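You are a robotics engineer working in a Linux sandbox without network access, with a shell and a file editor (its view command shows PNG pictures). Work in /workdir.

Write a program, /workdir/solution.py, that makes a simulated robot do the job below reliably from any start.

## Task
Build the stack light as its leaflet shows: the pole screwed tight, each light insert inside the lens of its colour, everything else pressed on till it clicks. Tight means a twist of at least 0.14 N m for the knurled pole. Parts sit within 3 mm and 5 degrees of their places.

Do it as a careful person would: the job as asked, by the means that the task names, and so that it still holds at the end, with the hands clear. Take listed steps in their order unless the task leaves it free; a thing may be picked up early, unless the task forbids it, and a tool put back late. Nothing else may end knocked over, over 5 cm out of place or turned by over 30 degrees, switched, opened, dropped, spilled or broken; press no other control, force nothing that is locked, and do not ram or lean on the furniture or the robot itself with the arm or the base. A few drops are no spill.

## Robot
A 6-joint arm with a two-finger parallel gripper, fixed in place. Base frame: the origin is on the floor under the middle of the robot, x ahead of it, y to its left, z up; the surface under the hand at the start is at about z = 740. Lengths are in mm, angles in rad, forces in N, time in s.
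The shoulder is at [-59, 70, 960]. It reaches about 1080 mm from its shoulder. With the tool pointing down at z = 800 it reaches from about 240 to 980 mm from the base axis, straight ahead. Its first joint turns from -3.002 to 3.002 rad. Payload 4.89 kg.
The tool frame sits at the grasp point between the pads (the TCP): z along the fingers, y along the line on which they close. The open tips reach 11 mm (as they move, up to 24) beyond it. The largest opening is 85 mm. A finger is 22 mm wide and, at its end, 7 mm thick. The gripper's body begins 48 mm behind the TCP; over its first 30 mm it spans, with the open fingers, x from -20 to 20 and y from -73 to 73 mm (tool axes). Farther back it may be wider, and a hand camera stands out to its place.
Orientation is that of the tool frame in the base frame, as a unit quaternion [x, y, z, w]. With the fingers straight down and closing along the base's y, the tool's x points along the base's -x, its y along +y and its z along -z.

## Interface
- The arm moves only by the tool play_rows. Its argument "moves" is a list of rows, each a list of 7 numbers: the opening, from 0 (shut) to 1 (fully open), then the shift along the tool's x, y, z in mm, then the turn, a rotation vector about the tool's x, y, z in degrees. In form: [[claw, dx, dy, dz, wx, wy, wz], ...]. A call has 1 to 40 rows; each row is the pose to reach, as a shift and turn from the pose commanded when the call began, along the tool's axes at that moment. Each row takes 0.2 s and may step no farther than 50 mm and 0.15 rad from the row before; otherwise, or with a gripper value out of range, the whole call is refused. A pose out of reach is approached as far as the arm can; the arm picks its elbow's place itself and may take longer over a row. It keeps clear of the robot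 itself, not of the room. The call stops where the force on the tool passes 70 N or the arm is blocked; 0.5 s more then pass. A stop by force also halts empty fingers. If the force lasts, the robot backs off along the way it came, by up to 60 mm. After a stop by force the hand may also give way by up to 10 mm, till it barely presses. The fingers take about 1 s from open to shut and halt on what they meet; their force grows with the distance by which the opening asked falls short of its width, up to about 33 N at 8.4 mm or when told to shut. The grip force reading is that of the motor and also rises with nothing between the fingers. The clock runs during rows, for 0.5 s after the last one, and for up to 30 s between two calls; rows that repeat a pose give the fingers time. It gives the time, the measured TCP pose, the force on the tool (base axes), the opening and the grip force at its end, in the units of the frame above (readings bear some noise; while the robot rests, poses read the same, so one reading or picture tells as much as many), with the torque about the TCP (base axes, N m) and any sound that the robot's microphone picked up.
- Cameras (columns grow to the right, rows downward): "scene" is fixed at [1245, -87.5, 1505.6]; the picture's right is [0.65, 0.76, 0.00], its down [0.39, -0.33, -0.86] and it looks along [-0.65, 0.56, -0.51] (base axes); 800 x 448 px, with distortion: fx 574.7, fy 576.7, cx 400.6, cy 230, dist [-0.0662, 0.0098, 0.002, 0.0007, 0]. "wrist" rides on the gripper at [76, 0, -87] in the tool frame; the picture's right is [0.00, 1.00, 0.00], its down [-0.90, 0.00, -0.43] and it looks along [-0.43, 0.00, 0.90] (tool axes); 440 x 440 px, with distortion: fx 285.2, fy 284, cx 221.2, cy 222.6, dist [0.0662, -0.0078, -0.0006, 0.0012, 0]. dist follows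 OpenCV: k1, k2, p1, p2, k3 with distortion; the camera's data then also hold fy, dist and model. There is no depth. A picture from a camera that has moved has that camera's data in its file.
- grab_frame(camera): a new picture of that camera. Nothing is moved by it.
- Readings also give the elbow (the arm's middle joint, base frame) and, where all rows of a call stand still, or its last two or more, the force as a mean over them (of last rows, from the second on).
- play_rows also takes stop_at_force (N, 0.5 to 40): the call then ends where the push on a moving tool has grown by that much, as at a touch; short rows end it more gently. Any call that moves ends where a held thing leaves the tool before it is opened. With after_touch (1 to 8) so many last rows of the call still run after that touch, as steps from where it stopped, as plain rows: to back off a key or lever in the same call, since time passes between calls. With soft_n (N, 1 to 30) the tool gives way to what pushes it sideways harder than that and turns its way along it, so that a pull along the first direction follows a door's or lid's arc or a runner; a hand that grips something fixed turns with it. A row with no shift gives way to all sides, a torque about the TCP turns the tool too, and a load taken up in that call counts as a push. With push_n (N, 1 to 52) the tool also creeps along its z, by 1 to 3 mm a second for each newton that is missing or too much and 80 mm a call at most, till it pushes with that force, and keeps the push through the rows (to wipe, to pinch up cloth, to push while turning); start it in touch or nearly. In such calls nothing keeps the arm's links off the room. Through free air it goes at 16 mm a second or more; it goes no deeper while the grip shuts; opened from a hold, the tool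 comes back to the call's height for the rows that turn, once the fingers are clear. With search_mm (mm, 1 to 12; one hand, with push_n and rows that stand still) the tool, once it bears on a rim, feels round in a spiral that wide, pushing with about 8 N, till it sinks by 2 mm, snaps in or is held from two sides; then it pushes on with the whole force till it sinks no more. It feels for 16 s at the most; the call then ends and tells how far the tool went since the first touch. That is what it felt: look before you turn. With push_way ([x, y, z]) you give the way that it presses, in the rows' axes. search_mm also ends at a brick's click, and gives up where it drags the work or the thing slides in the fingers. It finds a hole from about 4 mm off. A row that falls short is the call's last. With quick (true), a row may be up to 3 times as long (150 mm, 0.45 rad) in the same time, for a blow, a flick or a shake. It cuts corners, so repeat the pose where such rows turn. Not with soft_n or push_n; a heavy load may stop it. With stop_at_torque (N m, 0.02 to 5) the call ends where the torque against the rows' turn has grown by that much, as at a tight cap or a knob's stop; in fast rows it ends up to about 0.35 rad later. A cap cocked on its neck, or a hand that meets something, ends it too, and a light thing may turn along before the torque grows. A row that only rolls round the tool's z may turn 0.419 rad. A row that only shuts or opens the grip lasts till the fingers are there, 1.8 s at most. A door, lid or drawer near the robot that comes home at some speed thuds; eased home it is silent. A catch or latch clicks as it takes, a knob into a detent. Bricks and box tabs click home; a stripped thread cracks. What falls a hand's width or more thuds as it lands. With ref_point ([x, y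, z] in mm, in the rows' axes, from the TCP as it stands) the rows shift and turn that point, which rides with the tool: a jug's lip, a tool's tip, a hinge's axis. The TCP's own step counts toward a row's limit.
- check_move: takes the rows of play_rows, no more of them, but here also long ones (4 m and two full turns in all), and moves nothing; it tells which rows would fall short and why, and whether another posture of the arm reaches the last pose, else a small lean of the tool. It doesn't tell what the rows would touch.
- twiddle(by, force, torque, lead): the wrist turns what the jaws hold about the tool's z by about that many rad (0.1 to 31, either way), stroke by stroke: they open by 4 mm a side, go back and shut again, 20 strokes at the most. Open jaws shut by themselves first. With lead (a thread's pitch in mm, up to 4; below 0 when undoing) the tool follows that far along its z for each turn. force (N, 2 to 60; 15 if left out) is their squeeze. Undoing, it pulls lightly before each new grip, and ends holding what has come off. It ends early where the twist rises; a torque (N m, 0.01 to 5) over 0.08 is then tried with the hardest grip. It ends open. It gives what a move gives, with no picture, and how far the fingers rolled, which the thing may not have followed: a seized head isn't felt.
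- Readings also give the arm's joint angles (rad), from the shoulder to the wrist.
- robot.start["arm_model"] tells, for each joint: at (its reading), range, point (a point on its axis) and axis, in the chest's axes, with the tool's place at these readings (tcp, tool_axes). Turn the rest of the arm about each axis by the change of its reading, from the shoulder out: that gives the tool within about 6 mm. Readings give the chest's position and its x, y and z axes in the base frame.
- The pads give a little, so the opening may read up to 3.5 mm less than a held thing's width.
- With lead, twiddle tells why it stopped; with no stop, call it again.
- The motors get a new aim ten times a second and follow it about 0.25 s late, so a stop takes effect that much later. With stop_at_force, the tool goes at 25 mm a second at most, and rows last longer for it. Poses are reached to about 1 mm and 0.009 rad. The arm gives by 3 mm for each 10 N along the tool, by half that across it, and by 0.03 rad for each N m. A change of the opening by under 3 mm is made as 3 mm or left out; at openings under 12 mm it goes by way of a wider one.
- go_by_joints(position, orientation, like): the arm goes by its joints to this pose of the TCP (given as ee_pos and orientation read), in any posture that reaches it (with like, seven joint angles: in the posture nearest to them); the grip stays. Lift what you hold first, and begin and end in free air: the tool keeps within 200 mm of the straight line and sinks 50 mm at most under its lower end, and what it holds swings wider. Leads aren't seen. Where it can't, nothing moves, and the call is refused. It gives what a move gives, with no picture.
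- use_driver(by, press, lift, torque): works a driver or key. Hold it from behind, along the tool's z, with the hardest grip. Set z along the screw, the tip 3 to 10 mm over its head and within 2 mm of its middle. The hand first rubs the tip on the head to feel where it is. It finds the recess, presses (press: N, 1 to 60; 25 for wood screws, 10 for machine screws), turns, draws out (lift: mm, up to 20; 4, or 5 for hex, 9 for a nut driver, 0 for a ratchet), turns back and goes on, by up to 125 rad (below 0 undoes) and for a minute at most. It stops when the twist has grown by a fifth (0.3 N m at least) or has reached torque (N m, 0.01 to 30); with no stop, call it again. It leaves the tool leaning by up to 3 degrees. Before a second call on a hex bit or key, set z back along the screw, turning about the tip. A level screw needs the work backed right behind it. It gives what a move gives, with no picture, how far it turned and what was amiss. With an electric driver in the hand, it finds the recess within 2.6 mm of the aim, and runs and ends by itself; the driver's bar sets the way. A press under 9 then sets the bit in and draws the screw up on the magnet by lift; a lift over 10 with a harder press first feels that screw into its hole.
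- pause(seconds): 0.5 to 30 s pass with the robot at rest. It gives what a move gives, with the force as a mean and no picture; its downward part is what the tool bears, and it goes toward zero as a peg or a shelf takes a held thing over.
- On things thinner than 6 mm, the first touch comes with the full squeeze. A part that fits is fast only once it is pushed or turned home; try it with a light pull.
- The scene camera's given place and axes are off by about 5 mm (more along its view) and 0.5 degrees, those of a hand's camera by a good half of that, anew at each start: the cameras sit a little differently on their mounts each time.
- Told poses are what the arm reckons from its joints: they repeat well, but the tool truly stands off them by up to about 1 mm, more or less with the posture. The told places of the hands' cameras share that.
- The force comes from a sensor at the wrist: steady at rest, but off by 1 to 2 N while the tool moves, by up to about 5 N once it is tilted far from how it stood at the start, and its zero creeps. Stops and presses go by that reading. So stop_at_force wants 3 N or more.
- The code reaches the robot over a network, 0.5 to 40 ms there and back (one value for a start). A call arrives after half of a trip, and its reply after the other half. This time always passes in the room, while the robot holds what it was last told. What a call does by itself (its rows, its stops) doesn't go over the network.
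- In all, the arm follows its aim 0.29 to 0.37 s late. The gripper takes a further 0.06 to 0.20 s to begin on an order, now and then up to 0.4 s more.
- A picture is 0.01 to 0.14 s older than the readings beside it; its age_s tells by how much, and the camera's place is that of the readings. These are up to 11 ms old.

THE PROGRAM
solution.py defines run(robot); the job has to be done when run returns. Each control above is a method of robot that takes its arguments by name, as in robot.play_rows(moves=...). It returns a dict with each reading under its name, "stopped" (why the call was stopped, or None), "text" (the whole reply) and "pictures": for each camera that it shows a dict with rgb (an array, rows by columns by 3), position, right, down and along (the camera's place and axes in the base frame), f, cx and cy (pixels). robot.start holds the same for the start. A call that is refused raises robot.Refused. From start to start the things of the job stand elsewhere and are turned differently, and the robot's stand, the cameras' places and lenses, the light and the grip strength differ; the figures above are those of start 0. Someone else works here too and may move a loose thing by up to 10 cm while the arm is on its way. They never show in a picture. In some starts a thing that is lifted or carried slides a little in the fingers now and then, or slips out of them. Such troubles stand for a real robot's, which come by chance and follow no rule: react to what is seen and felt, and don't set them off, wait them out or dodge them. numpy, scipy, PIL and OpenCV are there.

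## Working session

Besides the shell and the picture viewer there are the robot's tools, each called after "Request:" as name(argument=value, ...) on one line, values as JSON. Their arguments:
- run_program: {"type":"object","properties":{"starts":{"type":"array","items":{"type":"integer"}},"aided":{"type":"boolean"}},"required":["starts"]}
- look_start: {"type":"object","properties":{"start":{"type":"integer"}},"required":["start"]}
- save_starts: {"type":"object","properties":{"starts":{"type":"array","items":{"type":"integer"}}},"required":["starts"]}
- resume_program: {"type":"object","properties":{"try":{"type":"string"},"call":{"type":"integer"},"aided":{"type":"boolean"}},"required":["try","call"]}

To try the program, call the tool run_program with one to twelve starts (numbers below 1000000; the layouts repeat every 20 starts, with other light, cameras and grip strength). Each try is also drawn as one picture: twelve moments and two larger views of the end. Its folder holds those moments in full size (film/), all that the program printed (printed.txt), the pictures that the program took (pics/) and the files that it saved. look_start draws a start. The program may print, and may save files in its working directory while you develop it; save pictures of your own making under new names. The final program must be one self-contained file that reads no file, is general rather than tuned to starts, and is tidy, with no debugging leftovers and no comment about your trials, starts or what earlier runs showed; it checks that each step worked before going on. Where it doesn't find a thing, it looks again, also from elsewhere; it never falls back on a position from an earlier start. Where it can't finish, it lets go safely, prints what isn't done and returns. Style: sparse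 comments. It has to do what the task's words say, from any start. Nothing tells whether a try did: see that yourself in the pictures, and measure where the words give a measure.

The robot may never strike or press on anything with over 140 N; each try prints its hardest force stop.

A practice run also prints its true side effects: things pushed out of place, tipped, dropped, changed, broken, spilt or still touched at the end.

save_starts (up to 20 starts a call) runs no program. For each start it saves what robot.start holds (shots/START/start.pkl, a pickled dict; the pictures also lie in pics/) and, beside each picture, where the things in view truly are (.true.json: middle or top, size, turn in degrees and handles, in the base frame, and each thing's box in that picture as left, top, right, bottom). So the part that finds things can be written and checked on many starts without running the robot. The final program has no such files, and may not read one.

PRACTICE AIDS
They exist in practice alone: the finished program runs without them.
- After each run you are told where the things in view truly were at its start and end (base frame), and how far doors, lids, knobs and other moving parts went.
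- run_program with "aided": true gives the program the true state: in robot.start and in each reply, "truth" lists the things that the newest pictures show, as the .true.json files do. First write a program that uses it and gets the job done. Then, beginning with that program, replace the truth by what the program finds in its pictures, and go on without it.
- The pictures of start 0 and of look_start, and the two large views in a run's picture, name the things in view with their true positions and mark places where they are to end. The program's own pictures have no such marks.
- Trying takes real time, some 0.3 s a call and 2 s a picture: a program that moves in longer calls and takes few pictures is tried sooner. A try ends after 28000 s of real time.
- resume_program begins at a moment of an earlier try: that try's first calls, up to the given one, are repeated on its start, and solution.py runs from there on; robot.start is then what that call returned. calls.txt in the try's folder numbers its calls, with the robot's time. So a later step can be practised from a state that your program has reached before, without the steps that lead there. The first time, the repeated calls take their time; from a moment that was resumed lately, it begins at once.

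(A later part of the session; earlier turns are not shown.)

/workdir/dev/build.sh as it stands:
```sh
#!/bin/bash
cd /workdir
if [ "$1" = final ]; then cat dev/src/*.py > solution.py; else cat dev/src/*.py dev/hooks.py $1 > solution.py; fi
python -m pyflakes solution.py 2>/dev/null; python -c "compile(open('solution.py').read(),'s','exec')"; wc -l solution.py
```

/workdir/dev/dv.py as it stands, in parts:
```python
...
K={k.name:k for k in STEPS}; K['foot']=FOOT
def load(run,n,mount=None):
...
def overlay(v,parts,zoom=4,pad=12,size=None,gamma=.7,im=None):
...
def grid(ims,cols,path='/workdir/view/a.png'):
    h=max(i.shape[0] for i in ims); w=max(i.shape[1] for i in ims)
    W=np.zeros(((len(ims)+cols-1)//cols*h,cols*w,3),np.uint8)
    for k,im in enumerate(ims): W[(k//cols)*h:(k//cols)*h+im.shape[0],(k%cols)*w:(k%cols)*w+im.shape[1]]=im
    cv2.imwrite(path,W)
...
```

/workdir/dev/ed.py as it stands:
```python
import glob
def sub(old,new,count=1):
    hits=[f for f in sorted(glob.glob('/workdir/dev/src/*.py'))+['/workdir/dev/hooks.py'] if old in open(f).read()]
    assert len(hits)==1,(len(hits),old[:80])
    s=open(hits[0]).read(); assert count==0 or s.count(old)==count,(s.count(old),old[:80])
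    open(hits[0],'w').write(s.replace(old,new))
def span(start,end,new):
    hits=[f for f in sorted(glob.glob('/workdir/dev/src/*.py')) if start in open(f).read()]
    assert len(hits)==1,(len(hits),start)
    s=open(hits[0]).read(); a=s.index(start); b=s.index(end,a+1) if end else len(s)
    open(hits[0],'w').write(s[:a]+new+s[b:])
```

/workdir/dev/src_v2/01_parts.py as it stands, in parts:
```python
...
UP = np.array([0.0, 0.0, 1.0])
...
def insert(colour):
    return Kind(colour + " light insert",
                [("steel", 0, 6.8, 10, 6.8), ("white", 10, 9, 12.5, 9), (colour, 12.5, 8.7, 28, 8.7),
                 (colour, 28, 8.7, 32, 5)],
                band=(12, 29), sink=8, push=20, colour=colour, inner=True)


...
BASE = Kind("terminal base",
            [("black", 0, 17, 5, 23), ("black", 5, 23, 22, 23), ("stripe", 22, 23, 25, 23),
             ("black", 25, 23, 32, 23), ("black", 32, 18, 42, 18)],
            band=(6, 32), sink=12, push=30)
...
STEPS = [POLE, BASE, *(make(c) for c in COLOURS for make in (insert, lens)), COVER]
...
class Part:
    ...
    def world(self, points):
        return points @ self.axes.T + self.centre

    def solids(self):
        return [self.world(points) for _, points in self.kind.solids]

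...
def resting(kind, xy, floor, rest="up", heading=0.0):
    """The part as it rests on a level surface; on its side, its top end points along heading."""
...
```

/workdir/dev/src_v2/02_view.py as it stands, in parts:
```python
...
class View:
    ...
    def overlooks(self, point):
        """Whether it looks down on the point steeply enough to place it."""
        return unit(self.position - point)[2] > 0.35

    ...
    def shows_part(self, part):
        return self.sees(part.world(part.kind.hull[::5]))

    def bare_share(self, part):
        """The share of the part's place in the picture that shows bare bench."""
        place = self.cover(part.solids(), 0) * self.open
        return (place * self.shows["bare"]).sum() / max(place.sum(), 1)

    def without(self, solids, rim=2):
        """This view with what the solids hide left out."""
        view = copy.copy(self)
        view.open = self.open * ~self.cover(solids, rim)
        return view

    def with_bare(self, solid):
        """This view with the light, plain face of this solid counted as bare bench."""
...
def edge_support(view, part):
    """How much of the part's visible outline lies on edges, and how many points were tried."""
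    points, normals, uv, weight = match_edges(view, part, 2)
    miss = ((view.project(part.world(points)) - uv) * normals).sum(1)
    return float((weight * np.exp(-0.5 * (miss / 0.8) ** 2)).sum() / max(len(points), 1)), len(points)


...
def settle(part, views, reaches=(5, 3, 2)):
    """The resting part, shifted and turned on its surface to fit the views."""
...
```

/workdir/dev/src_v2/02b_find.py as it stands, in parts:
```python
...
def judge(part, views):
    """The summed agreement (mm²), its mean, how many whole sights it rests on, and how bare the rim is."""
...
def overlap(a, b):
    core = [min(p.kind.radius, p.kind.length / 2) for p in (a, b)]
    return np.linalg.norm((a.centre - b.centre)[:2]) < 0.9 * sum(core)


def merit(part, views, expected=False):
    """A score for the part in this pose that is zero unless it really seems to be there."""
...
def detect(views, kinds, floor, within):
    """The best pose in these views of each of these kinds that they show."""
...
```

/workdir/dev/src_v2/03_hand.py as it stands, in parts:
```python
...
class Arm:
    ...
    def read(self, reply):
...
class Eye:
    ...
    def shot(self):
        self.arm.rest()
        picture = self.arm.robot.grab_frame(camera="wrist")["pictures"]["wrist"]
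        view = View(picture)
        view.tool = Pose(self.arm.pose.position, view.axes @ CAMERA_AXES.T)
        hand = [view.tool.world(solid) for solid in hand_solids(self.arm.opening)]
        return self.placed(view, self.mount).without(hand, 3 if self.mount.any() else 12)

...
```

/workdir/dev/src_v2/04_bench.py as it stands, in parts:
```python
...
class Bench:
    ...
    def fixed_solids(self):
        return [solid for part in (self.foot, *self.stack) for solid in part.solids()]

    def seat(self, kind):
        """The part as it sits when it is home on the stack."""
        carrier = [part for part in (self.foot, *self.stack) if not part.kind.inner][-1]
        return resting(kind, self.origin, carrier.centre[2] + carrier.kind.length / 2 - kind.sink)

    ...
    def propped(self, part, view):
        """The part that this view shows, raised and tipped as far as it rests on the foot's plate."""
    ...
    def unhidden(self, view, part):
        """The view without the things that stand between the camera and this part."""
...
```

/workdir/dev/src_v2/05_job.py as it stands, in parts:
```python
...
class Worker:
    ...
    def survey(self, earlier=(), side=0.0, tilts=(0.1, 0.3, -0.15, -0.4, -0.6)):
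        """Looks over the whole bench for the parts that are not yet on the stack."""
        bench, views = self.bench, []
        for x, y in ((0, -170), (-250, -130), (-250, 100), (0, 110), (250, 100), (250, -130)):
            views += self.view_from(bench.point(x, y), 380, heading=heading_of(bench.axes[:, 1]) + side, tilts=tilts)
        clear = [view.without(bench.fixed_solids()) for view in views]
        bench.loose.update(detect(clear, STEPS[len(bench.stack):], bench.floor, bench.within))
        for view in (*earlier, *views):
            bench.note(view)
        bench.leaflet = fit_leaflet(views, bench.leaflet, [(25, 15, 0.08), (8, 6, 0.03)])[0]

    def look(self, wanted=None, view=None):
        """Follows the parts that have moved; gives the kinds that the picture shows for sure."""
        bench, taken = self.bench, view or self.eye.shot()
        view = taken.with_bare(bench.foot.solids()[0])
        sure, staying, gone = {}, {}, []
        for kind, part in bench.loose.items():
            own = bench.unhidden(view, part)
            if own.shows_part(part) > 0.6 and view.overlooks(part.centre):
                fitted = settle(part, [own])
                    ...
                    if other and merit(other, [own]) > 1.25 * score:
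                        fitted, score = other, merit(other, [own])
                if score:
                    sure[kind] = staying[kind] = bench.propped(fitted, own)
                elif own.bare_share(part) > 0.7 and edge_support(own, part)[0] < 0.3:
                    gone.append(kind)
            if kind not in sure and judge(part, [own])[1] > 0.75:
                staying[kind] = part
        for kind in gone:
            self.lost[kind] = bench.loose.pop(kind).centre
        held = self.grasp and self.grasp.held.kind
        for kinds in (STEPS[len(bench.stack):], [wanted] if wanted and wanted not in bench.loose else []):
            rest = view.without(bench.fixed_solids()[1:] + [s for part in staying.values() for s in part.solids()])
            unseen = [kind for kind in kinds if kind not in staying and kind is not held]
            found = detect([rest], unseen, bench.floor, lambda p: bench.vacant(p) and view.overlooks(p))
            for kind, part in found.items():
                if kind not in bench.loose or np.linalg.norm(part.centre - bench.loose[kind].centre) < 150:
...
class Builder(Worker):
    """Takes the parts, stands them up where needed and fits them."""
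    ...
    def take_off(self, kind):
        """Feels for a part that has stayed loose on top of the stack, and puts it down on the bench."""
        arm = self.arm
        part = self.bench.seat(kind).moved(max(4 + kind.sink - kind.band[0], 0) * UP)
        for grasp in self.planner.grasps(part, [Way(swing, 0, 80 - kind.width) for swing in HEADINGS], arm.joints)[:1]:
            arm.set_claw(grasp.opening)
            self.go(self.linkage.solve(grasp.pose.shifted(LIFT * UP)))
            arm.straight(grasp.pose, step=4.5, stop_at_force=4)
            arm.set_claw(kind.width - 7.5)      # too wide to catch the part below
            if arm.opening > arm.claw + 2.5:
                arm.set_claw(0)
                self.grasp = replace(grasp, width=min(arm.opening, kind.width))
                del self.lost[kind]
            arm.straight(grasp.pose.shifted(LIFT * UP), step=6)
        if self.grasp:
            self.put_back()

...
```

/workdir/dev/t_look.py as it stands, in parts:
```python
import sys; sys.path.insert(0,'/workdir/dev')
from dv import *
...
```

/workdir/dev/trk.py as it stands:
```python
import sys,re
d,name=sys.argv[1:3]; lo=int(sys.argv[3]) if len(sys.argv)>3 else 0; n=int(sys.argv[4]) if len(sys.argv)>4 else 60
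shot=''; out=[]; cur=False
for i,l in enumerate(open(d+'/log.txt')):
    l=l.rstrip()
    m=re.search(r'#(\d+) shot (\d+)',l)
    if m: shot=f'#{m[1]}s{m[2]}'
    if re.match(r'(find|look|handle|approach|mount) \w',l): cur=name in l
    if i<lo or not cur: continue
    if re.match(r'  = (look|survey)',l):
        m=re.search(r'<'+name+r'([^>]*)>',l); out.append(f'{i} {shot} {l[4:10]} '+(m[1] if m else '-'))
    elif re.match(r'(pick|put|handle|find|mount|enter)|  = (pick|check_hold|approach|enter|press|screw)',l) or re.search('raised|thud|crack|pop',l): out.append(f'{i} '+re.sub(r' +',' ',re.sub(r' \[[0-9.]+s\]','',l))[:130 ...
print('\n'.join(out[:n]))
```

Request:
run_program(starts=[73,74,75,76,77,78,79,80], aided=true)

```text
start 73: the program ran to its end; ended at 1084 s after 576 calls; force stops 0; side effects: none; picture: runs/028_start73/film.png
truly, at the start (base frame, mm): knurled pole middle [401.0, 824.0, 754.0], turned -93.0 degrees; black terminal base middle [171.0, 789.0, 761.0], turned -125.0 degrees; green light insert middle [259.0, 739.0, 749.0], turned 160.0 degrees; green lens middle [480.0, 647.0, 766.0], turned -145.0 degrees; orange light insert middle [501.0, 828.0, 749.0], turned 12.0 degrees; orange lens middle [62.0, 921.0, 766.0], turned 143.0 degrees; red light insert middle [137.0, 546.0, 749.0], turned -76.0 degrees; red lens middle [653.0, 751.0, 766.0], turned 28.0 degrees; black top cover middle [303.0, 608.0, 748.0], turned -91.0 degrees; brass cup holder middle [-50.0, 665.0, 763.0], turned -90.0 degrees; brass cup holder middle [-110.0, 665.0, 763.0], turned -90.0 degrees; black thumb nut middle [12.0, 695.0, 747.0], turned -90.0 degrees; brass cup holder middle [-50.0, 720.0, 763.0], turned -90.0 degrees;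 brass cup holder middle [-110.0, 720.0, 763.0], turned -90.0 degrees; red suction cup middle [-40.0, 775.0, 755.0], turned -90.0 degrees; red suction cup middle [-105.0, 775.0, 755.0], turned -90.0 degrees
truly, at the end (base frame, mm): knurled pole middle [370.0, 725.0, 788.0], turned 44.0 degrees; black terminal base middle [370.0, 725.0, 825.0], turned -177.0 degrees; green lens middle [370.0, 725.0, 862.0], turned -130.0 degrees; orange lens middle [370.0, 725.0, 904.0], turned 161.0 degrees; red lens middle [370.0, 725.0, 946.0], turned 43.0 degrees; black top cover middle [370.0, 725.0, 971.0], turned -91.0 degrees
DROP knurled pole [-11.   6. 116.]
Trying again: the knurled pole slipped out of the fingers.
Trying again: the fingers did not get the knurled pole.
Trying again: the fingers did not get the knurled pole.
DROP terminal base [-10.   6. 157.]
Trying again: the terminal base slipped out of the fingers.
DROP orange light insert [ -6.  -4. 218.]
Trying again: the orange light insert slipped out of the fingers.
DROP orange lens [ -4.   1. 239.]
Trying again: the orange lens slipped out of the fingers.
calls 576 shots 68 time 1083.7 cpu 43

start 74: the program ran to its end; ended at 1168 s after 605 calls; force stops 0; side effects: none; picture: runs/028_start74/film.png
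truly, at the start (base frame, mm): knurled pole middle [223.0, 596.0, 754.0], turned 79.0 degrees; black terminal base middle [354.0, 761.0, 761.0], turned -87.0 degrees; green light insert middle [282.0, 822.0, 749.0], turned -148.0 degrees; green lens middle [505.0, 733.0, 766.0], turned -175.0 degrees; orange light insert middle [376.0, 576.0, 749.0], turned 129.0 degrees; orange lens middle [38.0, 733.0, 766.0], turned 40.0 degrees; red light insert middle [85.0, 662.0, 749.0], turned -26.0 degrees; red lens middle [621.0, 691.0, 766.0], turned 30.0 degrees; black top cover middle [191.0, 715.0, 748.0], turned -147.0 degrees
truly, at the end (base frame, mm): knurled pole middle [320.0, 675.0, 788.0], turned -113.0 degrees; black terminal base middle [320.0, 675.0, 825.0], turned 36.0 degrees; green lens middle [320.0, 675.0, 862.0], turned -161.0 degrees; orange lens middle [320.0, 675.0, 904.0], turned 7.0 degrees; red lens middle [320.0, 675.0, 947.0], turned 44.0 degrees; black top cover middle [320.0, 675.0, 971.0], turned -161.0 degrees
DROP knurled pole [ -5.  -1. 114.]
Trying again: the knurled pole slipped out of the fingers.
DROP terminal base [  8.  16. 140.]
Trying again: the terminal base slipped out of the fingers.
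DROP green light insert [-14.   3. 181.]
Trying again: the green light insert slipped out of the fingers.
DROP orange light insert [  1.   0. 218.]
Trying again: the orange light insert slipped out of the fingers.
Trying again: the orange light insert slipped out of the fingers.
DROP orange lens [ -0.  -0. 239.]
Trying again: the orange lens slipped out of the fingers.
calls 605 shots 67 time 1168.2 cpu 41

start 75: the program ran to its end; ended at 900 s after 460 calls; force stops 0; side effects: light orange insert on the floor; picture: runs/028_start75/film.png
truly, at the start (base frame, mm): knurled pole middle [442.0, 526.0, 754.0], turned -150.0 degrees; black terminal base middle [37.0, 499.0, 761.0], turned 155.0 degrees; green light insert middle [347.0, 447.0, 749.0], turned 146.0 degrees; green lens middle [413.0, 625.0, 766.0], turned 119.0 degrees; orange light insert middle [167.0, 498.0, 749.0], turned -42.0 degrees; orange lens middle [117.0, 580.0, 766.0], turned -9.0 degrees; red light insert middle [232.0, 664.0, 749.0], turned 107.0 degrees; red lens middle [549.0, 711.0, 766.0], turned -100.0 degrees; black top cover middle [50.0, 696.0, 748.0], turned -37.0 degrees
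truly, at the end (base frame, mm): knurled pole middle [270.0, 575.0, 788.0], turned -153.0 degrees; black terminal base middle [270.0, 575.0, 825.0], turned -11.0 degrees; green lens middle [270.0, 575.0, 862.0], turned -89.0 degrees; orange lens middle [38.0, 593.0, 766.0], turned -10.0 degrees; red light insert middle [232.0, 664.0, 749.0], turned 107.0 degrees; red lens middle [549.0, 711.0, 766.0], turned -100.0 degrees; black top cover middle [50.0, 696.0, 748.0], turned -37.0 degrees; stack light leaflet middle [270.0, 884.0, 873.0], turned 0.0 degrees
DROP terminal base [ -9.  -0. 160.]
Trying again: the terminal base slipped out of the fingers.
DROP green light insert [ -1.   2. 176.]
Trying again: the green light insert slipped out of the fingers.
DROP green lens [ 36.   9. 204.]
Trying again: the green lens slipped out of the fingers.
Trying again: the orange light insert slipped out of the fingers.
DROP orange light insert [ -3.   3. 220.]
Trying again: the orange light insert slipped out of the fingers.
Stopped: the orange light insert was not found. Not fitted: orange light insert, orange lens, red light insert, red lens, top cover.
calls 460 shots 72 time 899.7 cpu 44

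start 76: the program ran to its end; ended at 1561 s after 798 calls; force stops 0; side effects: none; picture: runs/028_start76/film.png
truly, at the start (base frame, mm): knurled pole middle [200.0, 649.0, 754.0], turned 69.0 degrees; black terminal base middle [267.0, 523.0, 761.0], turned 81.0 degrees; green light insert middle [200.0, 848.0, 749.0], turned -100.0 degrees; green lens middle [487.0, 676.0, 766.0], turned 148.0 degrees; orange light insert middle [303.0, 842.0, 749.0], turned -60.0 degrees; orange lens middle [406.0, 588.0, 766.0], turned 33.0 degrees; red light insert middle [403.0, 786.0, 749.0], turned 21.0 degrees; red lens middle [311.0, 607.0, 766.0], turned 9.0 degrees; black top cover middle [121.0, 818.0, 748.0], turned 14.0 degrees
truly, at the end (base frame, mm): knurled pole middle [320.0, 725.0, 788.0], turned 73.0 degrees; black terminal base middle [320.0, 725.0, 825.0], turned 111.0 degrees; green lens middle [320.0, 725.0, 862.0], turned 163.0 degrees; orange lens middle [320.0, 725.0, 904.0], turned 48.0 degrees; red lens middle [320.0, 725.0, 947.0], turned 36.0 degrees; black top cover middle [320.0, 725.0, 971.0], turned 112.0 degrees
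DROP knurled pole [-11.  -4. 116.]
Trying again: the knurled pole slipped out of the fingers.
DROP terminal base [-11. -11. 141.]
Trying again: the terminal base slipped out of the fingers.
Trying again: the fingers did not get the terminal base.
DROP orange light insert [-26. -14. 235.]
Trying again: the orange light insert slipped out of the fingers.
Trying again: the orange light insert slipped out of the fingers.
Trying again: the orange light insert slipped out of the fingers.
Trying again: the orange light insert slipped out of the fingers.
DROP red light insert [  5. -12. 262.]
Trying again: the red light insert slipped out of the fingers.
DROP red lens [ -1. -39. 288.]
Trying again: the red lens slipped out of the fingers.
DROP top cover [  7.  -8. 290.]
Trying again: the top cover slipped out of the fingers.
Trying again: the top cover slipped out of the fingers.
Trying again: the top cover slipped out of the fingers.
calls 798 shots 100 time 1560.6 cpu 66

start 77: the program ran to its end; ended at 1110 s after 590 calls; force stops 0; side effects: none; picture: runs/028_start77/film.png
truly, at the start (base frame, mm): knurled pole middle [618.0, 608.0, 754.0], turned -122.0 degrees; black terminal base middle [205.0, 585.0, 761.0], turned -40.0 degrees; green light insert middle [309.0, 515.0, 749.0], turned 121.0 degrees; green lens middle [511.0, 579.0, 766.0], turned 51.0 degrees; orange light insert middle [622.0, 713.0, 749.0], turned 170.0 degrees; orange lens middle [452.0, 700.0, 766.0], turned -127.0 degrees; red light insert middle [71.0, 628.0, 749.0], turned 113.0 degrees; red lens middle [306.0, 699.0, 766.0], turned -129.0 degrees; black top cover middle [171.0, 744.0, 748.0], turned -17.0 degrees; black thumb nut middle [62.0, 545.0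, 747.0], turned -90.0 degrees
truly, at the end (base frame, mm): knurled pole middle [420.0, 575.0, 788.0], turned -59.0 degrees; black terminal base middle [420.0, 575.0, 825.0], turned -55.0 degrees; green lens middle [420.0, 575.0, 862.0], turned -17.0 degrees; orange lens middle [420.0, 575.0, 904.0], turned 142.0 degrees; red lens middle [420.0, 575.0, 947.0], turned -144.0 degrees; black top cover middle [420.0, 575.0, 972.0], turned -51.0 degrees
Trying again: the fingers did not get the green light insert.
DROP green lens [ 33.  10. 205.]
Trying again: the green lens slipped out of the fingers.
DROP orange light insert [  8.  -2. 223.]
Trying again: the orange light insert slipped out of the fingers.
DROP orange lens [  7.  33. 251.]
Trying again: the orange lens slipped out of the fingers.
DROP top cover [ -1.   1. 291.]
Trying again: the top cover slipped out of the fingers.
Stopped: the top cover was not found. Not fitted: top cover.
calls 590 shots 82 time 1109.8 cpu 43

start 78: the program ran to its end; ended at 1186 s after 606 calls; force stops 0; side effects: none; picture: runs/028_start78/film.png
truly, at the start (base frame, mm): knurled pole middle [559.0, 649.0, 754.0], turned 144.0 degrees; black terminal base middle [98.0, 820.0, 761.0], turned -87.0 degrees; green light insert middle [242.0, 644.0, 749.0], turned 75.0 degrees; green lens middle [516.0, 486.0, 766.0], turned -154.0 degrees; orange light insert middle [720.0, 784.0, 749.0], turned 4.0 degrees; orange lens middle [565.0, 730.0, 766.0], turned 131.0 degrees; red light insert middle [272.0, 875.0, 749.0], turned -76.0 degrees; red lens middle [433.0, 833.0, 766.0], turned -175.0 degrees; black top cover middle [448.0, 634.0, 748.0], turned 22.0 degrees
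truly, at the end (base frame, mm): knurled pole middle [420.0, 725.0, 788.0], turned -15.0 degrees; black terminal base middle [420.0, 725.0, 825.0], turned -117.0 degrees; green lens middle [420.0, 725.0, 862.0], turned -138.0 degrees; orange lens middle [420.0, 725.0, 904.0], turned 144.0 degrees; red lens middle [420.0, 725.0, 946.0], turned 171.0 degrees; black top cover middle [420.0, 725.0, 971.0], turned -158.0 degrees
DROP knurled pole [  9.   1. 116.]
Trying again: the knurled pole slipped out of the fingers.
DROP green light insert [  2.  -5. 177.]
Trying again: the green light insert slipped out of the fingers.
DROP green lens [  4. -13. 199.]
Trying again: the green lens slipped out of the fingers.
DROP top cover [ -0. -24. 296.]
Trying again: the top cover slipped out of the fingers.
calls 606 shots 69 time 1186.3 cpu 44

start 79: the program ran to its end; ended at 1297 s after 714 calls; force stops 0; side effects: none; picture: runs/028_start79/film.png
truly, at the start (base frame, mm): knurled pole middle [243.0, 688.0, 754.0], turned 46.0 degrees; black terminal base middle [243.0, 597.0, 761.0], turned -23.0 degrees; green light insert middle [41.0, 650.0, 749.0], turned 41.0 degrees; green lens middle [584.0, 583.0, 766.0], turned 104.0 degrees; orange light insert middle [661.0, 676.0, 749.0], turned -149.0 degrees; orange lens middle [454.0, 440.0, 766.0], turned -100.0 degrees; red light insert middle [90.0, 569.0, 749.0], turned 164.0 degrees; red lens middle [486.0, 632.0, 766.0], turned -164.0 degrees; black top cover middle [213.0, 445.0, 748.0], turned 116.0 degrees
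truly, at the end (base frame, mm): knurled pole middle [370.0, 625.0, 788.0], turned 80.0 degrees; black terminal base middle [370.0, 625.0, 825.0], turned -59.0 degrees; green lens middle [370.0, 625.0, 862.0], turned 119.0 degrees; orange lens middle [370.0, 625.0, 904.0], turned -27.0 degrees; red lens middle [370.0, 625.0, 947.0], turned -164.0 degrees; black top cover middle [370.0, 625.0, 971.0], turned 116.0 degrees
DROP knurled pole [ -5.  -4. 113.]
Trying again: the knurled pole slipped out of the fingers.
DROP terminal base [ -7.  -1. 140.]
Trying again: the terminal base slipped out of the fingers.
Trying again: the fingers did not get the terminal base.
Trying again: the fingers did not get the terminal base.
Trying again: the fingers did not get the terminal base.
Trying again: the fingers did not get the terminal base.
Trying again: the fingers did not get the terminal base.
Trying again: the terminal base has shifted in the fingers.
DROP red light insert [  1.  -0. 260.]
Trying again: the red light insert slipped out of the fingers.
calls 714 shots 103 time 1297.1 cpu 61

start 80: the program ran to its end; ended at 1141 s after 572 calls; force stops 0; side effects: none; picture: runs/028_start80/film.png
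truly, at the start (base frame, mm): knurled pole middle [760.0, 685.0, 754.0], turned 10.0 degrees; black terminal base middle [266.0, 656.0, 761.0], turned 46.0 degrees; green light insert middle [340.0, 556.0, 749.0], turned -8.0 degrees; green lens middle [394.0, 740.0, 766.0], turned -91.0 degrees; orange light insert middle [595.0, 667.0, 749.0], turned -85.0 degrees; orange lens middle [140.0, 553.0, 766.0], turned 113.0 degrees; red light insert middle [493.0, 646.0, 749.0], turned 48.0 degrees; red lens middle [470.0, 773.0, 766.0], turned 62.0 degrees; black top cover middle [411.0, 483.0, 748.0], turned 98.0 degrees
truly, at the end (base frame, mm): knurled pole middle [420.0, 625.0, 788.0], turned -20.0 degrees; black terminal base middle [420.0, 625.0, 825.0], turned 37.0 degrees; green lens middle [420.0, 625.0, 862.0], turned -92.0 degrees; orange lens middle [420.0, 625.0, 904.0], turned 98.0 degrees; red lens middle [420.0, 625.0, 947.0], turned 61.0 degrees; black top cover middle [420.0, 625.0, 971.0], turned 8.0 degrees
Trying again: the fingers did not get the terminal base.
DROP green light insert [-15.  -4. 180.]
Trying again: the green light insert slipped out of the fingers.
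DROP green lens [ -4.   7. 200.]
Trying again: the green lens slipped out of the fingers.
DROP red lens [  2.  12. 283.]
Trying again: the red lens slipped out of the fingers.
DROP top cover [  3. -29. 311.]
Trying again: the top cover slipped out of the fingers.
calls 572 shots 64 time 1140.8 cpu 40
```

```bash
cd /workdir; n=$(grep -n "DROP top cover" runs/028_start77/log.txt | cut -d: -f1); sed -n $((n-3)),$((n+22))p runs/028_start77/log.txt | grep -v miss | sed -e 's/stopped in row [0-9]*: \(.\{25\}\).*{\(.\{0,30\}\).*/\1/' | cut -c1-190; python dev/trk.py runs/028_start79 "terminal base" 0 200 | cut -c1-150 | head -70
```

```text
   #505 rows9  t 987.4 p [ 171.   743.6 1099.4] F [ 0.2 -0.3 -0.2] M [0.04, 0.03, 0.02] w 46.1 40.2  
   #506 rows10  t 990.1 p [ 418.9  573.9 1030.2] F [0.1 0.  0.7] M [-0.03, 0.01, 0.04] w 46.1 39.9  
   #507 rows2  t 991.2 p [ 418.2  575.1 1030.3] F [0.3 0.2 0.7] M [-0.07, 0.04, 0.04] w 46.1 40.0  
DROP top cover [ -1.   1. 291.] stack 8
   #508 rows1  t 992.2 p [ 418.2  575.1 1030.3] F [-0.   0.1  0.6] M [-0.05, -0.05, 0.05] w 54.7 0.2  
   #509 rows1  t 994.3 p [ 418.2  575.1 1030.3] F [-0.   0.1  0.6] M [-0.05, 0.0, 0.05] w 0.0 29.1  
   #510 rows4  t 995.8 p [ 418.1  575.1 1070.4] F [ 0.3 -0.7  0.4] M [0.09, 0.04, 0.02] w 0.0 28.7  
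   mount raised Setback('the top cover slipped out of the fingers')
   handle raised Setback('the top cover slipped out of the fingers')
handle top cover False
take_off top cover
   #511 rows1  t 997.9 p [ 418.2  575.1 1070.4] F [ 0.2 -0.5  0.1] M [0.13, 0.09, 0.02] w 80.8 0.0  
   #512 rows3  t 999.2 p [ 419.8  574.6 1073.1] F [-0.3 -0.2  0.2] M [0.02, -0.04, -0.01] w 80.8 0.0  
   #513 rows18 {'stop_at_force': 4} t 1003.5 p [419.5 574.8 998.5] F [ 0.5 -0.2  0.7] M [0.03, 0.09, 0.03] w 80.8 0.0  
   #514 rows1  t 1005.1 p [419.6 574.1 999.5] F [ 0.1 -1.   2.1] M [0.01, -0.04, 0.02] w 39.2 2.7  
   #515 rows14  t 1006.1 p [ 419.1  574.7 1013. ] F [ 0.2 -0.1  0.2] M [0.0, 0.06, 0.0] w 38.8 0.0 the held thing left the t
  = take_off   [0.1s]
approach top cover False
find top cover
   #516 rows3  t 1007.4 p [ 418.9  574.3 1030. ] F [-0.4 -0.6 -0.3] M [0.07, -0.06, 0.0] w 38.4 0.0  
   #517 rows7  t 1009.5 p [ 496.  530. 1030.] F [-1.6  0.6  0.4] M [-0.11, -0.21, 0.03] w 38.4 0.0  
   #518 rows4  t 1011.0 p [496.2 530.3 961.1] F [-1.1  0.6  0.7] M [-0.11, -0.17, 0.07] w 38.4 0.0  
look top cover
   #520 shot 62
352 handle terminal base False
359 #216s37 look <  up [242.9 597.4 761. ] h0 err [-0.1  0.4  0. ] tilt 0
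360  = approach (G(P[242.9 597.4 767.8] h90 t0.00 w46 c-0.6), None, None) 
361 pick G(P[242.9 597.4 767.8] h90 t0.00 w46 c-0.6)
367  = pick [-0.2 0. 7. ] upright 0.2 err [ 0. 0.5 -0.1] tilt 0
368 mount terminal base
376  mount raised Setback('the terminal base slipped out of the fingers')
377  handle raised Setback('the terminal base slipped out of the fingers')
378 handle terminal base False
388 find terminal base
392 #234s38 look < -
396 #237s39 look < -
401 #241s40 look < -
416 #260s46 survey  up [453.9 440.7 761. ] h0 err [ 447.9 -142.3   -6. ] tilt 26
423 #265s47 look <  up [450.5 442.7 761. ] h0 err [ 444.5 -140.3   -6. ] tilt 26
424  = approach (G(P[458.5 440.6 768.9] h-15 t0.85 w46 c2.9), P[336.6 490.8 768.9] h45 t0.85, up) 
425 pick G(P[458.5 440.6 768.9] h-15 t0.85 w46 c2.9)
431  = pick [-0.3 0. 11.3] upright 48.6 err [ 444.3 -140.3 69.6] tilt 26
432 put P[336.6 490.8 768.9] h45 t0.85 up
437  = check_hold (V, True) [-0.3 0. 11.3] upright 48.6 err [325. -98.2 69.8] tilt 26
439 #273s48 look < -
448 handle terminal base False
454 #281s49 look < -
455 find terminal base
459 #284s50 look <  up [333.3 488.1 761. ] h0 err [327.3 -94.9  -6. ] tilt 26
465 #288s51 look   -
466 find terminal base
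470 #291s52 look < -
474 #294s53 look <  up [ 10.  581.2 761. ] h0 err [ 4.  -1.8 -6. ] tilt 26
480 #298s54 look < -
481 find terminal base
485 #301s55 look <  up [  7.  579.1 761. ] h0 err [ 1.  -3.9 -6. ] tilt 26
488  = approach (G(P[ 7. 579.1 767.8] h-135 t0.00 w46 c-0.6), None, None) 
489 pick G(P[ 7. 579.1 767.8] h-135 t0.00 w46 c-0.6)
494 find terminal base
498 #308s56 look <  up [ 10.9 584.1 761. ] h0 err [ 1.9 -1.9 -6. ] tilt 24
500  pick raised Setback('the fingers did not get the terminal base')
501  handle raised Setback('the fingers did not get the terminal base')
502 handle terminal base False
508 #312s57 look <  up [ 11.  583.7 761. ] h0 err [ 2.  -2.3 -6. ] tilt 24
509  = approach (G(P[ 11. 583.7 767.8] h-135 t0.00 w46 c-0.6), None, None) 
510 pick G(P[ 11. 583.7 767.8] h-135 t0.00 w46 c-0.6)
515 find terminal base
519 #318s58 look <  up [ 10.8 583.6 761. ] h0 err [ 1.8 -2.4 -6. ] tilt 24
521  pick raised Setback('the fingers did not get the terminal base')
522  handle raised Setback('the fingers did not get the terminal base')
523 handle terminal base False
529 #322s59 look < -
530 find terminal base
534 #325s60 look <  up [  9.8 584.1 761. ] h0 err [ 0.8 -1.9 -6. ] tilt 24
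540 #329s61 look < -
541 find terminal base
545 #332s62 look <  up [  9.9 584.  761. ] h0 err [ 0.9 -2.  -6. ] tilt 24
551 #336s63 look <  up [  8.7 583.3 761. ] h0 err [-0.3 -2.7 -6. ] tilt 24
552  = approach (G(P[ 8.7 583.3 767.8] h-150 t0.00 w46 c-0.6), None, None) 
553 pick G(P[ 8.7 583.3 767.8] h-150 t0.00 w46 c-0.6)
558 find terminal base
562 #342s64 look <  up [  9.8 583.9 761. ] h0 err [ 0.8 -2.1 -6. ] tilt 24
564  pick raised Setback('the fingers did not get the terminal base')
565  handle raised Setback('the fingers did not get the terminal base')
566 handle terminal base False
572 #346s65 look <  up [ 10.9 584.5 761. ] h0 err [ 1.9 -1.5 -6. ] tilt 24
573  = approach (G(P[ 10.9 584.5 767.8] h-165 t0.00 w46 c-0.6), None, None) 
574 pick G(P[ 10.9 584.5 767.8] h-165 t0.00 w46 c-0.6)
581 find terminal base
585 #354s66 look <  up [ 10.  582.5 761. ] h0 err [ 0.  -1.5 -6. ] tilt 23
587  pick raised Setback('the fingers did not get the terminal base')
588  handle raised Setback('the fingers did not get the terminal base')
589 handle terminal base False
595 #358s67 look <  up [ 11.  582.1 761. ] h0 err [ 1.  -1.9 -6. ] tilt 23
```

```bash
cd /workdir; python - <<'E'
import sys; sys.path.insert(0,'dev')
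from ed import *
sub('max(4 + kind.sink - kind.band[0], 0) * UP','max(kind.sink - kind.band[0] - 1, 0) * UP')
E
sed -n 417p runs/028_start79/log.txt | sed 's/> </>\n</g' | cut -c1-120; cat > /tmp/a.py <<'E'
import sys; sys.path.insert(0,'/workdir/dev')
from t_look import *
d='runs/028_start79'
V=[load(d,k) for k in range(41,47)]; B,H,_=world(d,46)
V=[v.without(B.fixed_solids()) for v in V]
for kind,xy in ((BASE,(453.9,440.7)),(K['orange lens'],(454,440))):
    p=settle(resting(kind,xy,740),V); print(kind.name,p.centre,np.round(judge(p,V),2),merit(p,V),[np.round(edge_support(v,p),2) for v in V if v.shows_part(p)>.3])
v=load(d,47); ims=[overlay(w,[p],size=300,pad=25) for w in V+[v] if w.shows_part(p)>.3]
for kind,xy in ((BASE,(450.5,442.7)),(K['orange lens'],(454,440))):
    p=settle(resting(kind,xy,740),[v]); print(kind.name,p.centre,np.round(judge(p,[v]),2),merit(p,[v]),edge_support(v,p))
grid(ims,4)
print({k.name:(p.centre,p.rest) for k,p in detect(V,STEPS[1:],740,B.within).items()})
E
python /tmp/a.py
```

```text
  = survey  <red lens up [486.9 632.6 766. ] h0 err [0.9 0.6 0. ] tilt 0>
<green lens up [584.5 583.5 766. ] h0 err [0.5 0.5 0. ] tilt 0>
<top cover up [213.8 444.9 748.5] h0 err [ 0.8 -0.1  0.5] tilt 0>
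<orange lens up [457.  440.2 766. ] h0 err [3.  0.2 0. ] tilt 0>
<red light insert side [ 90.3 568.1 749. ] h-19 err [ 0.3 -0.9  0. ] tilt 90>
<green light insert side [ 40.6 648.3 749. ] h-137 err [-0.4 -1.7  0. ] tilt 90>
<orange light insert side [662.3 675.9 749. ] h30 err [ 1.3 -0.1  0. ] tilt 90>
<terminal base up [453.9 440.7 761. ] h0 err [ 447.9 -142.3   -6. ] tilt 26> leaflet [432.5 794.3  -0.1 740. ] [4.9s]
terminal base [453.87 440.68 761.  ] [1637.43    0.83    1.      0.89] 1576.7912145730409 [array([ 0.81, 61.  ])]
orange lens [455.42 440.16 766.  ] [1695.23    0.84    1.      0.99] 1354.5494921906327 [array([ 0.65, 81.  ])]
terminal base [450.1  441.85 761.  ] [1689.68    0.85    1.      0.72] 1003.6034175665584 (0.44396085180056716, 126)
orange lens [454.77 440.35 766.  ] [1907.88    0.9     1.      0.96] 1729.9798399214878 (0.7567551446377203, 147)
{'green lens': (array([584.49, 583.49, 766.  ]), 'up'), 'red lens': (array([486.93, 632.57, 766.  ]), 'up'), 'top cover': (array([213.8 , 444.88, 748.5 ]), 'up'), 'terminal base': (array([453.85, 440.69, 761.  ]), 'up'), 'red light insert': (array([ 90.34, 568.13, 749.  ]), 'side'), 'orange light insert': (array([662.31, 675.94, 749.  ]), 'side'), 'green light insert': (array([ 40.58, 648.31, 749.  ]), 'side')}
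```

View /workdir/view/a.png

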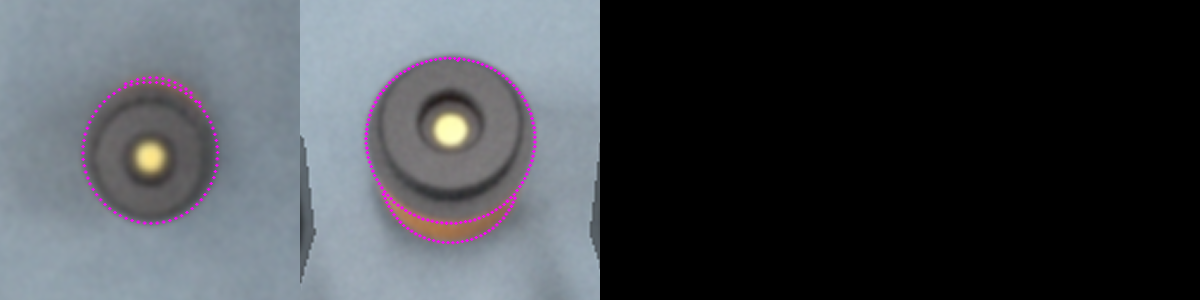

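```bash
cd /workdir; cat > /tmp/e.py <<'E'
import sys; sys.path.insert(0,'dev')
from ed import *
span('    def look(self, wanted=None, view=None):','        for kind in gone:','''    def identify(self, part, view):
        """What the view shows best at the part's place, with its score; from above, lenses and base look alike."""
        alike = [kind for kind in STEPS[len(self.bench.stack):] if kind.radius == part.kind.radius]
        found = detect([view], alike, self.bench.floor, lambda p: np.linalg.norm(p - part.centre) < 40).values()
        scored = [(other, merit(other, [view])) for other in found if other.kind is part.kind or overlap(other, part)]
        return max(scored, key=lambda pair: pair[1], default=(part, 0))

    def look(self, wanted=None, view=None):
        """Follows the parts that have moved; gives the kinds that the picture shows for sure."""
        bench, taken = self.bench, view or self.eye.shot()
        view = taken.with_bare(bench.foot.solids()[0])
        sure, staying, gone = {}, {}, []
        for kind, part in bench.loose.items():
            own = bench.unhidden(view, part)
            if own.shows_part(part) > 0.6 and view.overlooks(part.centre):
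                fitted = settle(part, [own])
                score = merit(fitted, [own], expected=True)
                if kind is wanted:
                    other, other_score = self.identify(part, own)
                    if other_score > 1.25 * score:
                        fitted, score = other, other_score
                if score:
                    sure[fitted.kind] = staying[fitted.kind] = bench.propped(fitted, own)
                vanished = not score and own.bare_share(part) > 0.7 and edge_support(own, part)[0] < 0.3
                if vanished or fitted.kind is not kind:
                    gone.append(kind)
                    continue
            if kind not in sure and judge(part, [own])[1] > 0.75:
                staying[kind] = part
''')
sub('''        bench.loose.update(detect(clear, STEPS[len(bench.stack):], bench.floor, bench.within))
''','''        found = detect(clear, STEPS[len(bench.stack):], bench.floor, bench.within)
        others = [part for kind, part in bench.loose.items() if kind not in found]
        bench.loose.update({kind: part for kind, part in found.items() if not any(overlap(part, p) for p in others)})
''')
E
python /tmp/e.py; dev/build.sh; cat > dev/t_ident.py <<'E'
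import sys; sys.path.insert(0,'/workdir/dev')
from t_look import *
import re
from multiprocessing import Pool
def one(d):
    L=open(d+'/log.txt').read().split('\n'); out=[]; cnt=0; B,H,_=world(d,15)
    for i,l in enumerate(L):
        m=re.match(r'look (\w.*)',l)
        if not m: continue
        k=int(re.search(r'shot (\d+)',L[i+1]+L[i+2])[1]); v=load(d,k); kind=K[m[1]]
        if kind not in v.loose: continue
        B.stack=[]
        for q in STEPS[:v.s['stack']]: B.stack.append(B.seat(q))
        B.loose=dict(v.loose); w=Builder.__new__(Builder); w.bench=B; part=v.loose[kind]
        own=B.unhidden(v.with_bare(B.foot.solids()[0]),part)
        if own.shows_part(part)<=0.6: continue
        cnt+=1; score=merit(settle(part,[own]),[own],expected=True); o,s=w.identify(part,own)
        if o.kind is not kind and s>0.9*score:
            T={x['name']:np.array(x['centre']) for x in v.s['truth'] or []}
            out.append(f'  {k} {kind.name} {score:.0f} -> {o.kind.name} {o.rest} {s:.0f} {"RELABEL" if s>1.25*score else ""} '+str([n for n,c in T.items() if np.linalg.norm(c-o.centre)<25]))
    return f'{d[5:]} {cnt}\n'+'\n'.join(out)
with Pool(2) as P:
    for o in P.imap(one,sorted(sum((glob.glob(a) for a in sys.argv[1:]),[]))): print(o.strip(),flush=True)
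E
time python dev/t_ident.py 'runs/028_*' 'runs/024_*' 'runs/022_*'
```

```text
1776 solution.py
022_start50 16
022_start51 16
022_start52 15
022_start53 19
022_start54 18
022_start55 15
022_start56 20
022_start57 17
022_start58 17
022_start59 16
022_start60 17
022_start61 16
024_start63 28
024_start64 27
024_start65 32
024_start66 41
024_start68 40
  85 red lens 1161 -> top cover up 1084  ['red lens']
024_start70 37
024_start71 79
024_start72 44
  69 red lens 0 -> top cover side 950 RELABEL ['red lens']
028_start73 29
028_start74 28
028_start75 18
028_start76 41
028_start77 28
028_start78 28
028_start79 50
  47 terminal base 887 -> orange lens up 1730 RELABEL ['orange lens']
  49 terminal base 0 -> orange lens up 2381 RELABEL ['orange lens']
  50 terminal base 778 -> orange lens up 1620 RELABEL ['orange lens']
  55 terminal base 816 -> top cover up 1312 RELABEL ['black terminal base']
  56 terminal base 0 -> top cover up 1375 RELABEL ['black terminal base']
  58 terminal base 941 -> top cover up 1402 RELABEL ['black terminal base']
  60 terminal base 833 -> top cover up 1249 RELABEL ['black terminal base']
  62 terminal base 813 -> top cover up 1182 RELABEL ['black terminal base']
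  64 terminal base 836 -> top cover up 1240 RELABEL ['black terminal base']
  66 terminal base 813 -> top cover up 1194 RELABEL ['black terminal base']
  68 terminal base 794 -> top cover up 1130 RELABEL ['black terminal base']
028_start80 27
real	1m59.119s
user	3m49.800s
sys	0m2.403s
```

```bash
cd /workdir; ls; ls dev dev/src dev/src_v2; cat dev/build.sh; diff -r dev/src dev/src_v2; wc -l dev/src/*.py
```

```text
dev
pics
runs
shots
solution.py
start0
view
dev:
base0.py
base1.py
build.sh
cam0.py
dv.py
ed.py
feet.pkl
final_v1.py
held.pkl
held2.pkl
hooks.py
m1.pkl
mont.py
moves.py
odd.py
slips.py
sm.sh
src
src_v1
src_v2
stats.py
t1.py
t_cal.py
t_cup.py
t_dead.py
t_dim.py
t_edge.py
t_false.py
t_held.py
t_ident.py
t_look.py
t_pole.py
t_roll.py
t_scene.py
t_slide.py
t_slide2.py
t_survey.py
trk.py
x_collect.py
x_drop.py
x_drop2.py
x_flip.py
x_probe.py

dev/src:
01_parts.py
02_view.py
02b_find.py
03_hand.py
04_bench.py
05_job.py

dev/src_v2:
01_parts.py
02_view.py
02b_find.py
03_hand.py
04_bench.py
05_job.py
#!/bin/bash
cd /workdir
if [ "$1" = final ]; then cat dev/src/*.py > solution.py; else cat dev/src/*.py dev/hooks.py $1 > solution.py; fi
python -m pyflakes solution.py 2>/dev/null; python -c "compile(open('solution.py').read(),'s','exec')"; wc -l solution.py
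diff -r dev/src/05_job.py dev/src_v2/05_job.py
133,135c133
<         found = detect(clear, STEPS[len(bench.stack):], bench.floor, bench.within)
<         others = [part for kind, part in bench.loose.items() if kind not in found]
<         bench.loose.update({kind: part for kind, part in found.items() if not any(overlap(part, p) for p in others)})
---
>         bench.loose.update(detect(clear, STEPS[len(bench.stack):], bench.floor, bench.within))
140,146d137
<     def identify(self, part, view):
<         """What the view shows best at the part's place, with its score; from above, lenses and base look alike."""
<         alike = [kind for kind in STEPS[len(self.bench.stack):] if kind.radius == part.kind.radius]
<         found = detect([view], alike, self.bench.floor, lambda p: np.linalg.norm(p - part.centre) < 40).values()
<         scored = [(other, merit(other, [view])) for other in found if other.kind is part.kind or overlap(other, part)]
<         return max(scored, key=lambda pair: pair[1], default=(part, 0))
< 
158,160c149,151
<                     other, other_score = self.identify(part, own)
<                     if other_score > 1.25 * score:
<                         fitted, score = other, other_score
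---
>                     other = detect([own], [kind], bench.floor, lambda p: np.linalg.norm(p - part.centre) < 40).get(kind)
>                     if other and merit(other, [own]) > 1.25 * score:
>                         fitted, score = other, merit(other, [own])
162,164c153,154
<                     sure[fitted.kind] = staying[fitted.kind] = bench.propped(fitted, own)
<                 vanished = not score and own.bare_share(part) > 0.7 and edge_support(own, part)[0] < 0.3
<                 if vanished or fitted.kind is not kind:
---
>                     sure[kind] = staying[kind] = bench.propped(fitted, own)
>                 elif own.bare_share(part) > 0.7 and edge_support(own, part)[0] < 0.3:
166d155
<                     continue
310c299
<         part = self.bench.seat(kind).moved(max(kind.sink - kind.band[0] - 1, 0) * UP)
---
>         part = self.bench.seat(kind).moved(max(4 + kind.sink - kind.band[0], 0) * UP)
  148 dev/src/01_parts.py
  266 dev/src/02_view.py
  179 dev/src/02b_find.py
  245 dev/src/03_hand.py
  380 dev/src/04_bench.py
  482 dev/src/05_job.py
 1700 total
```

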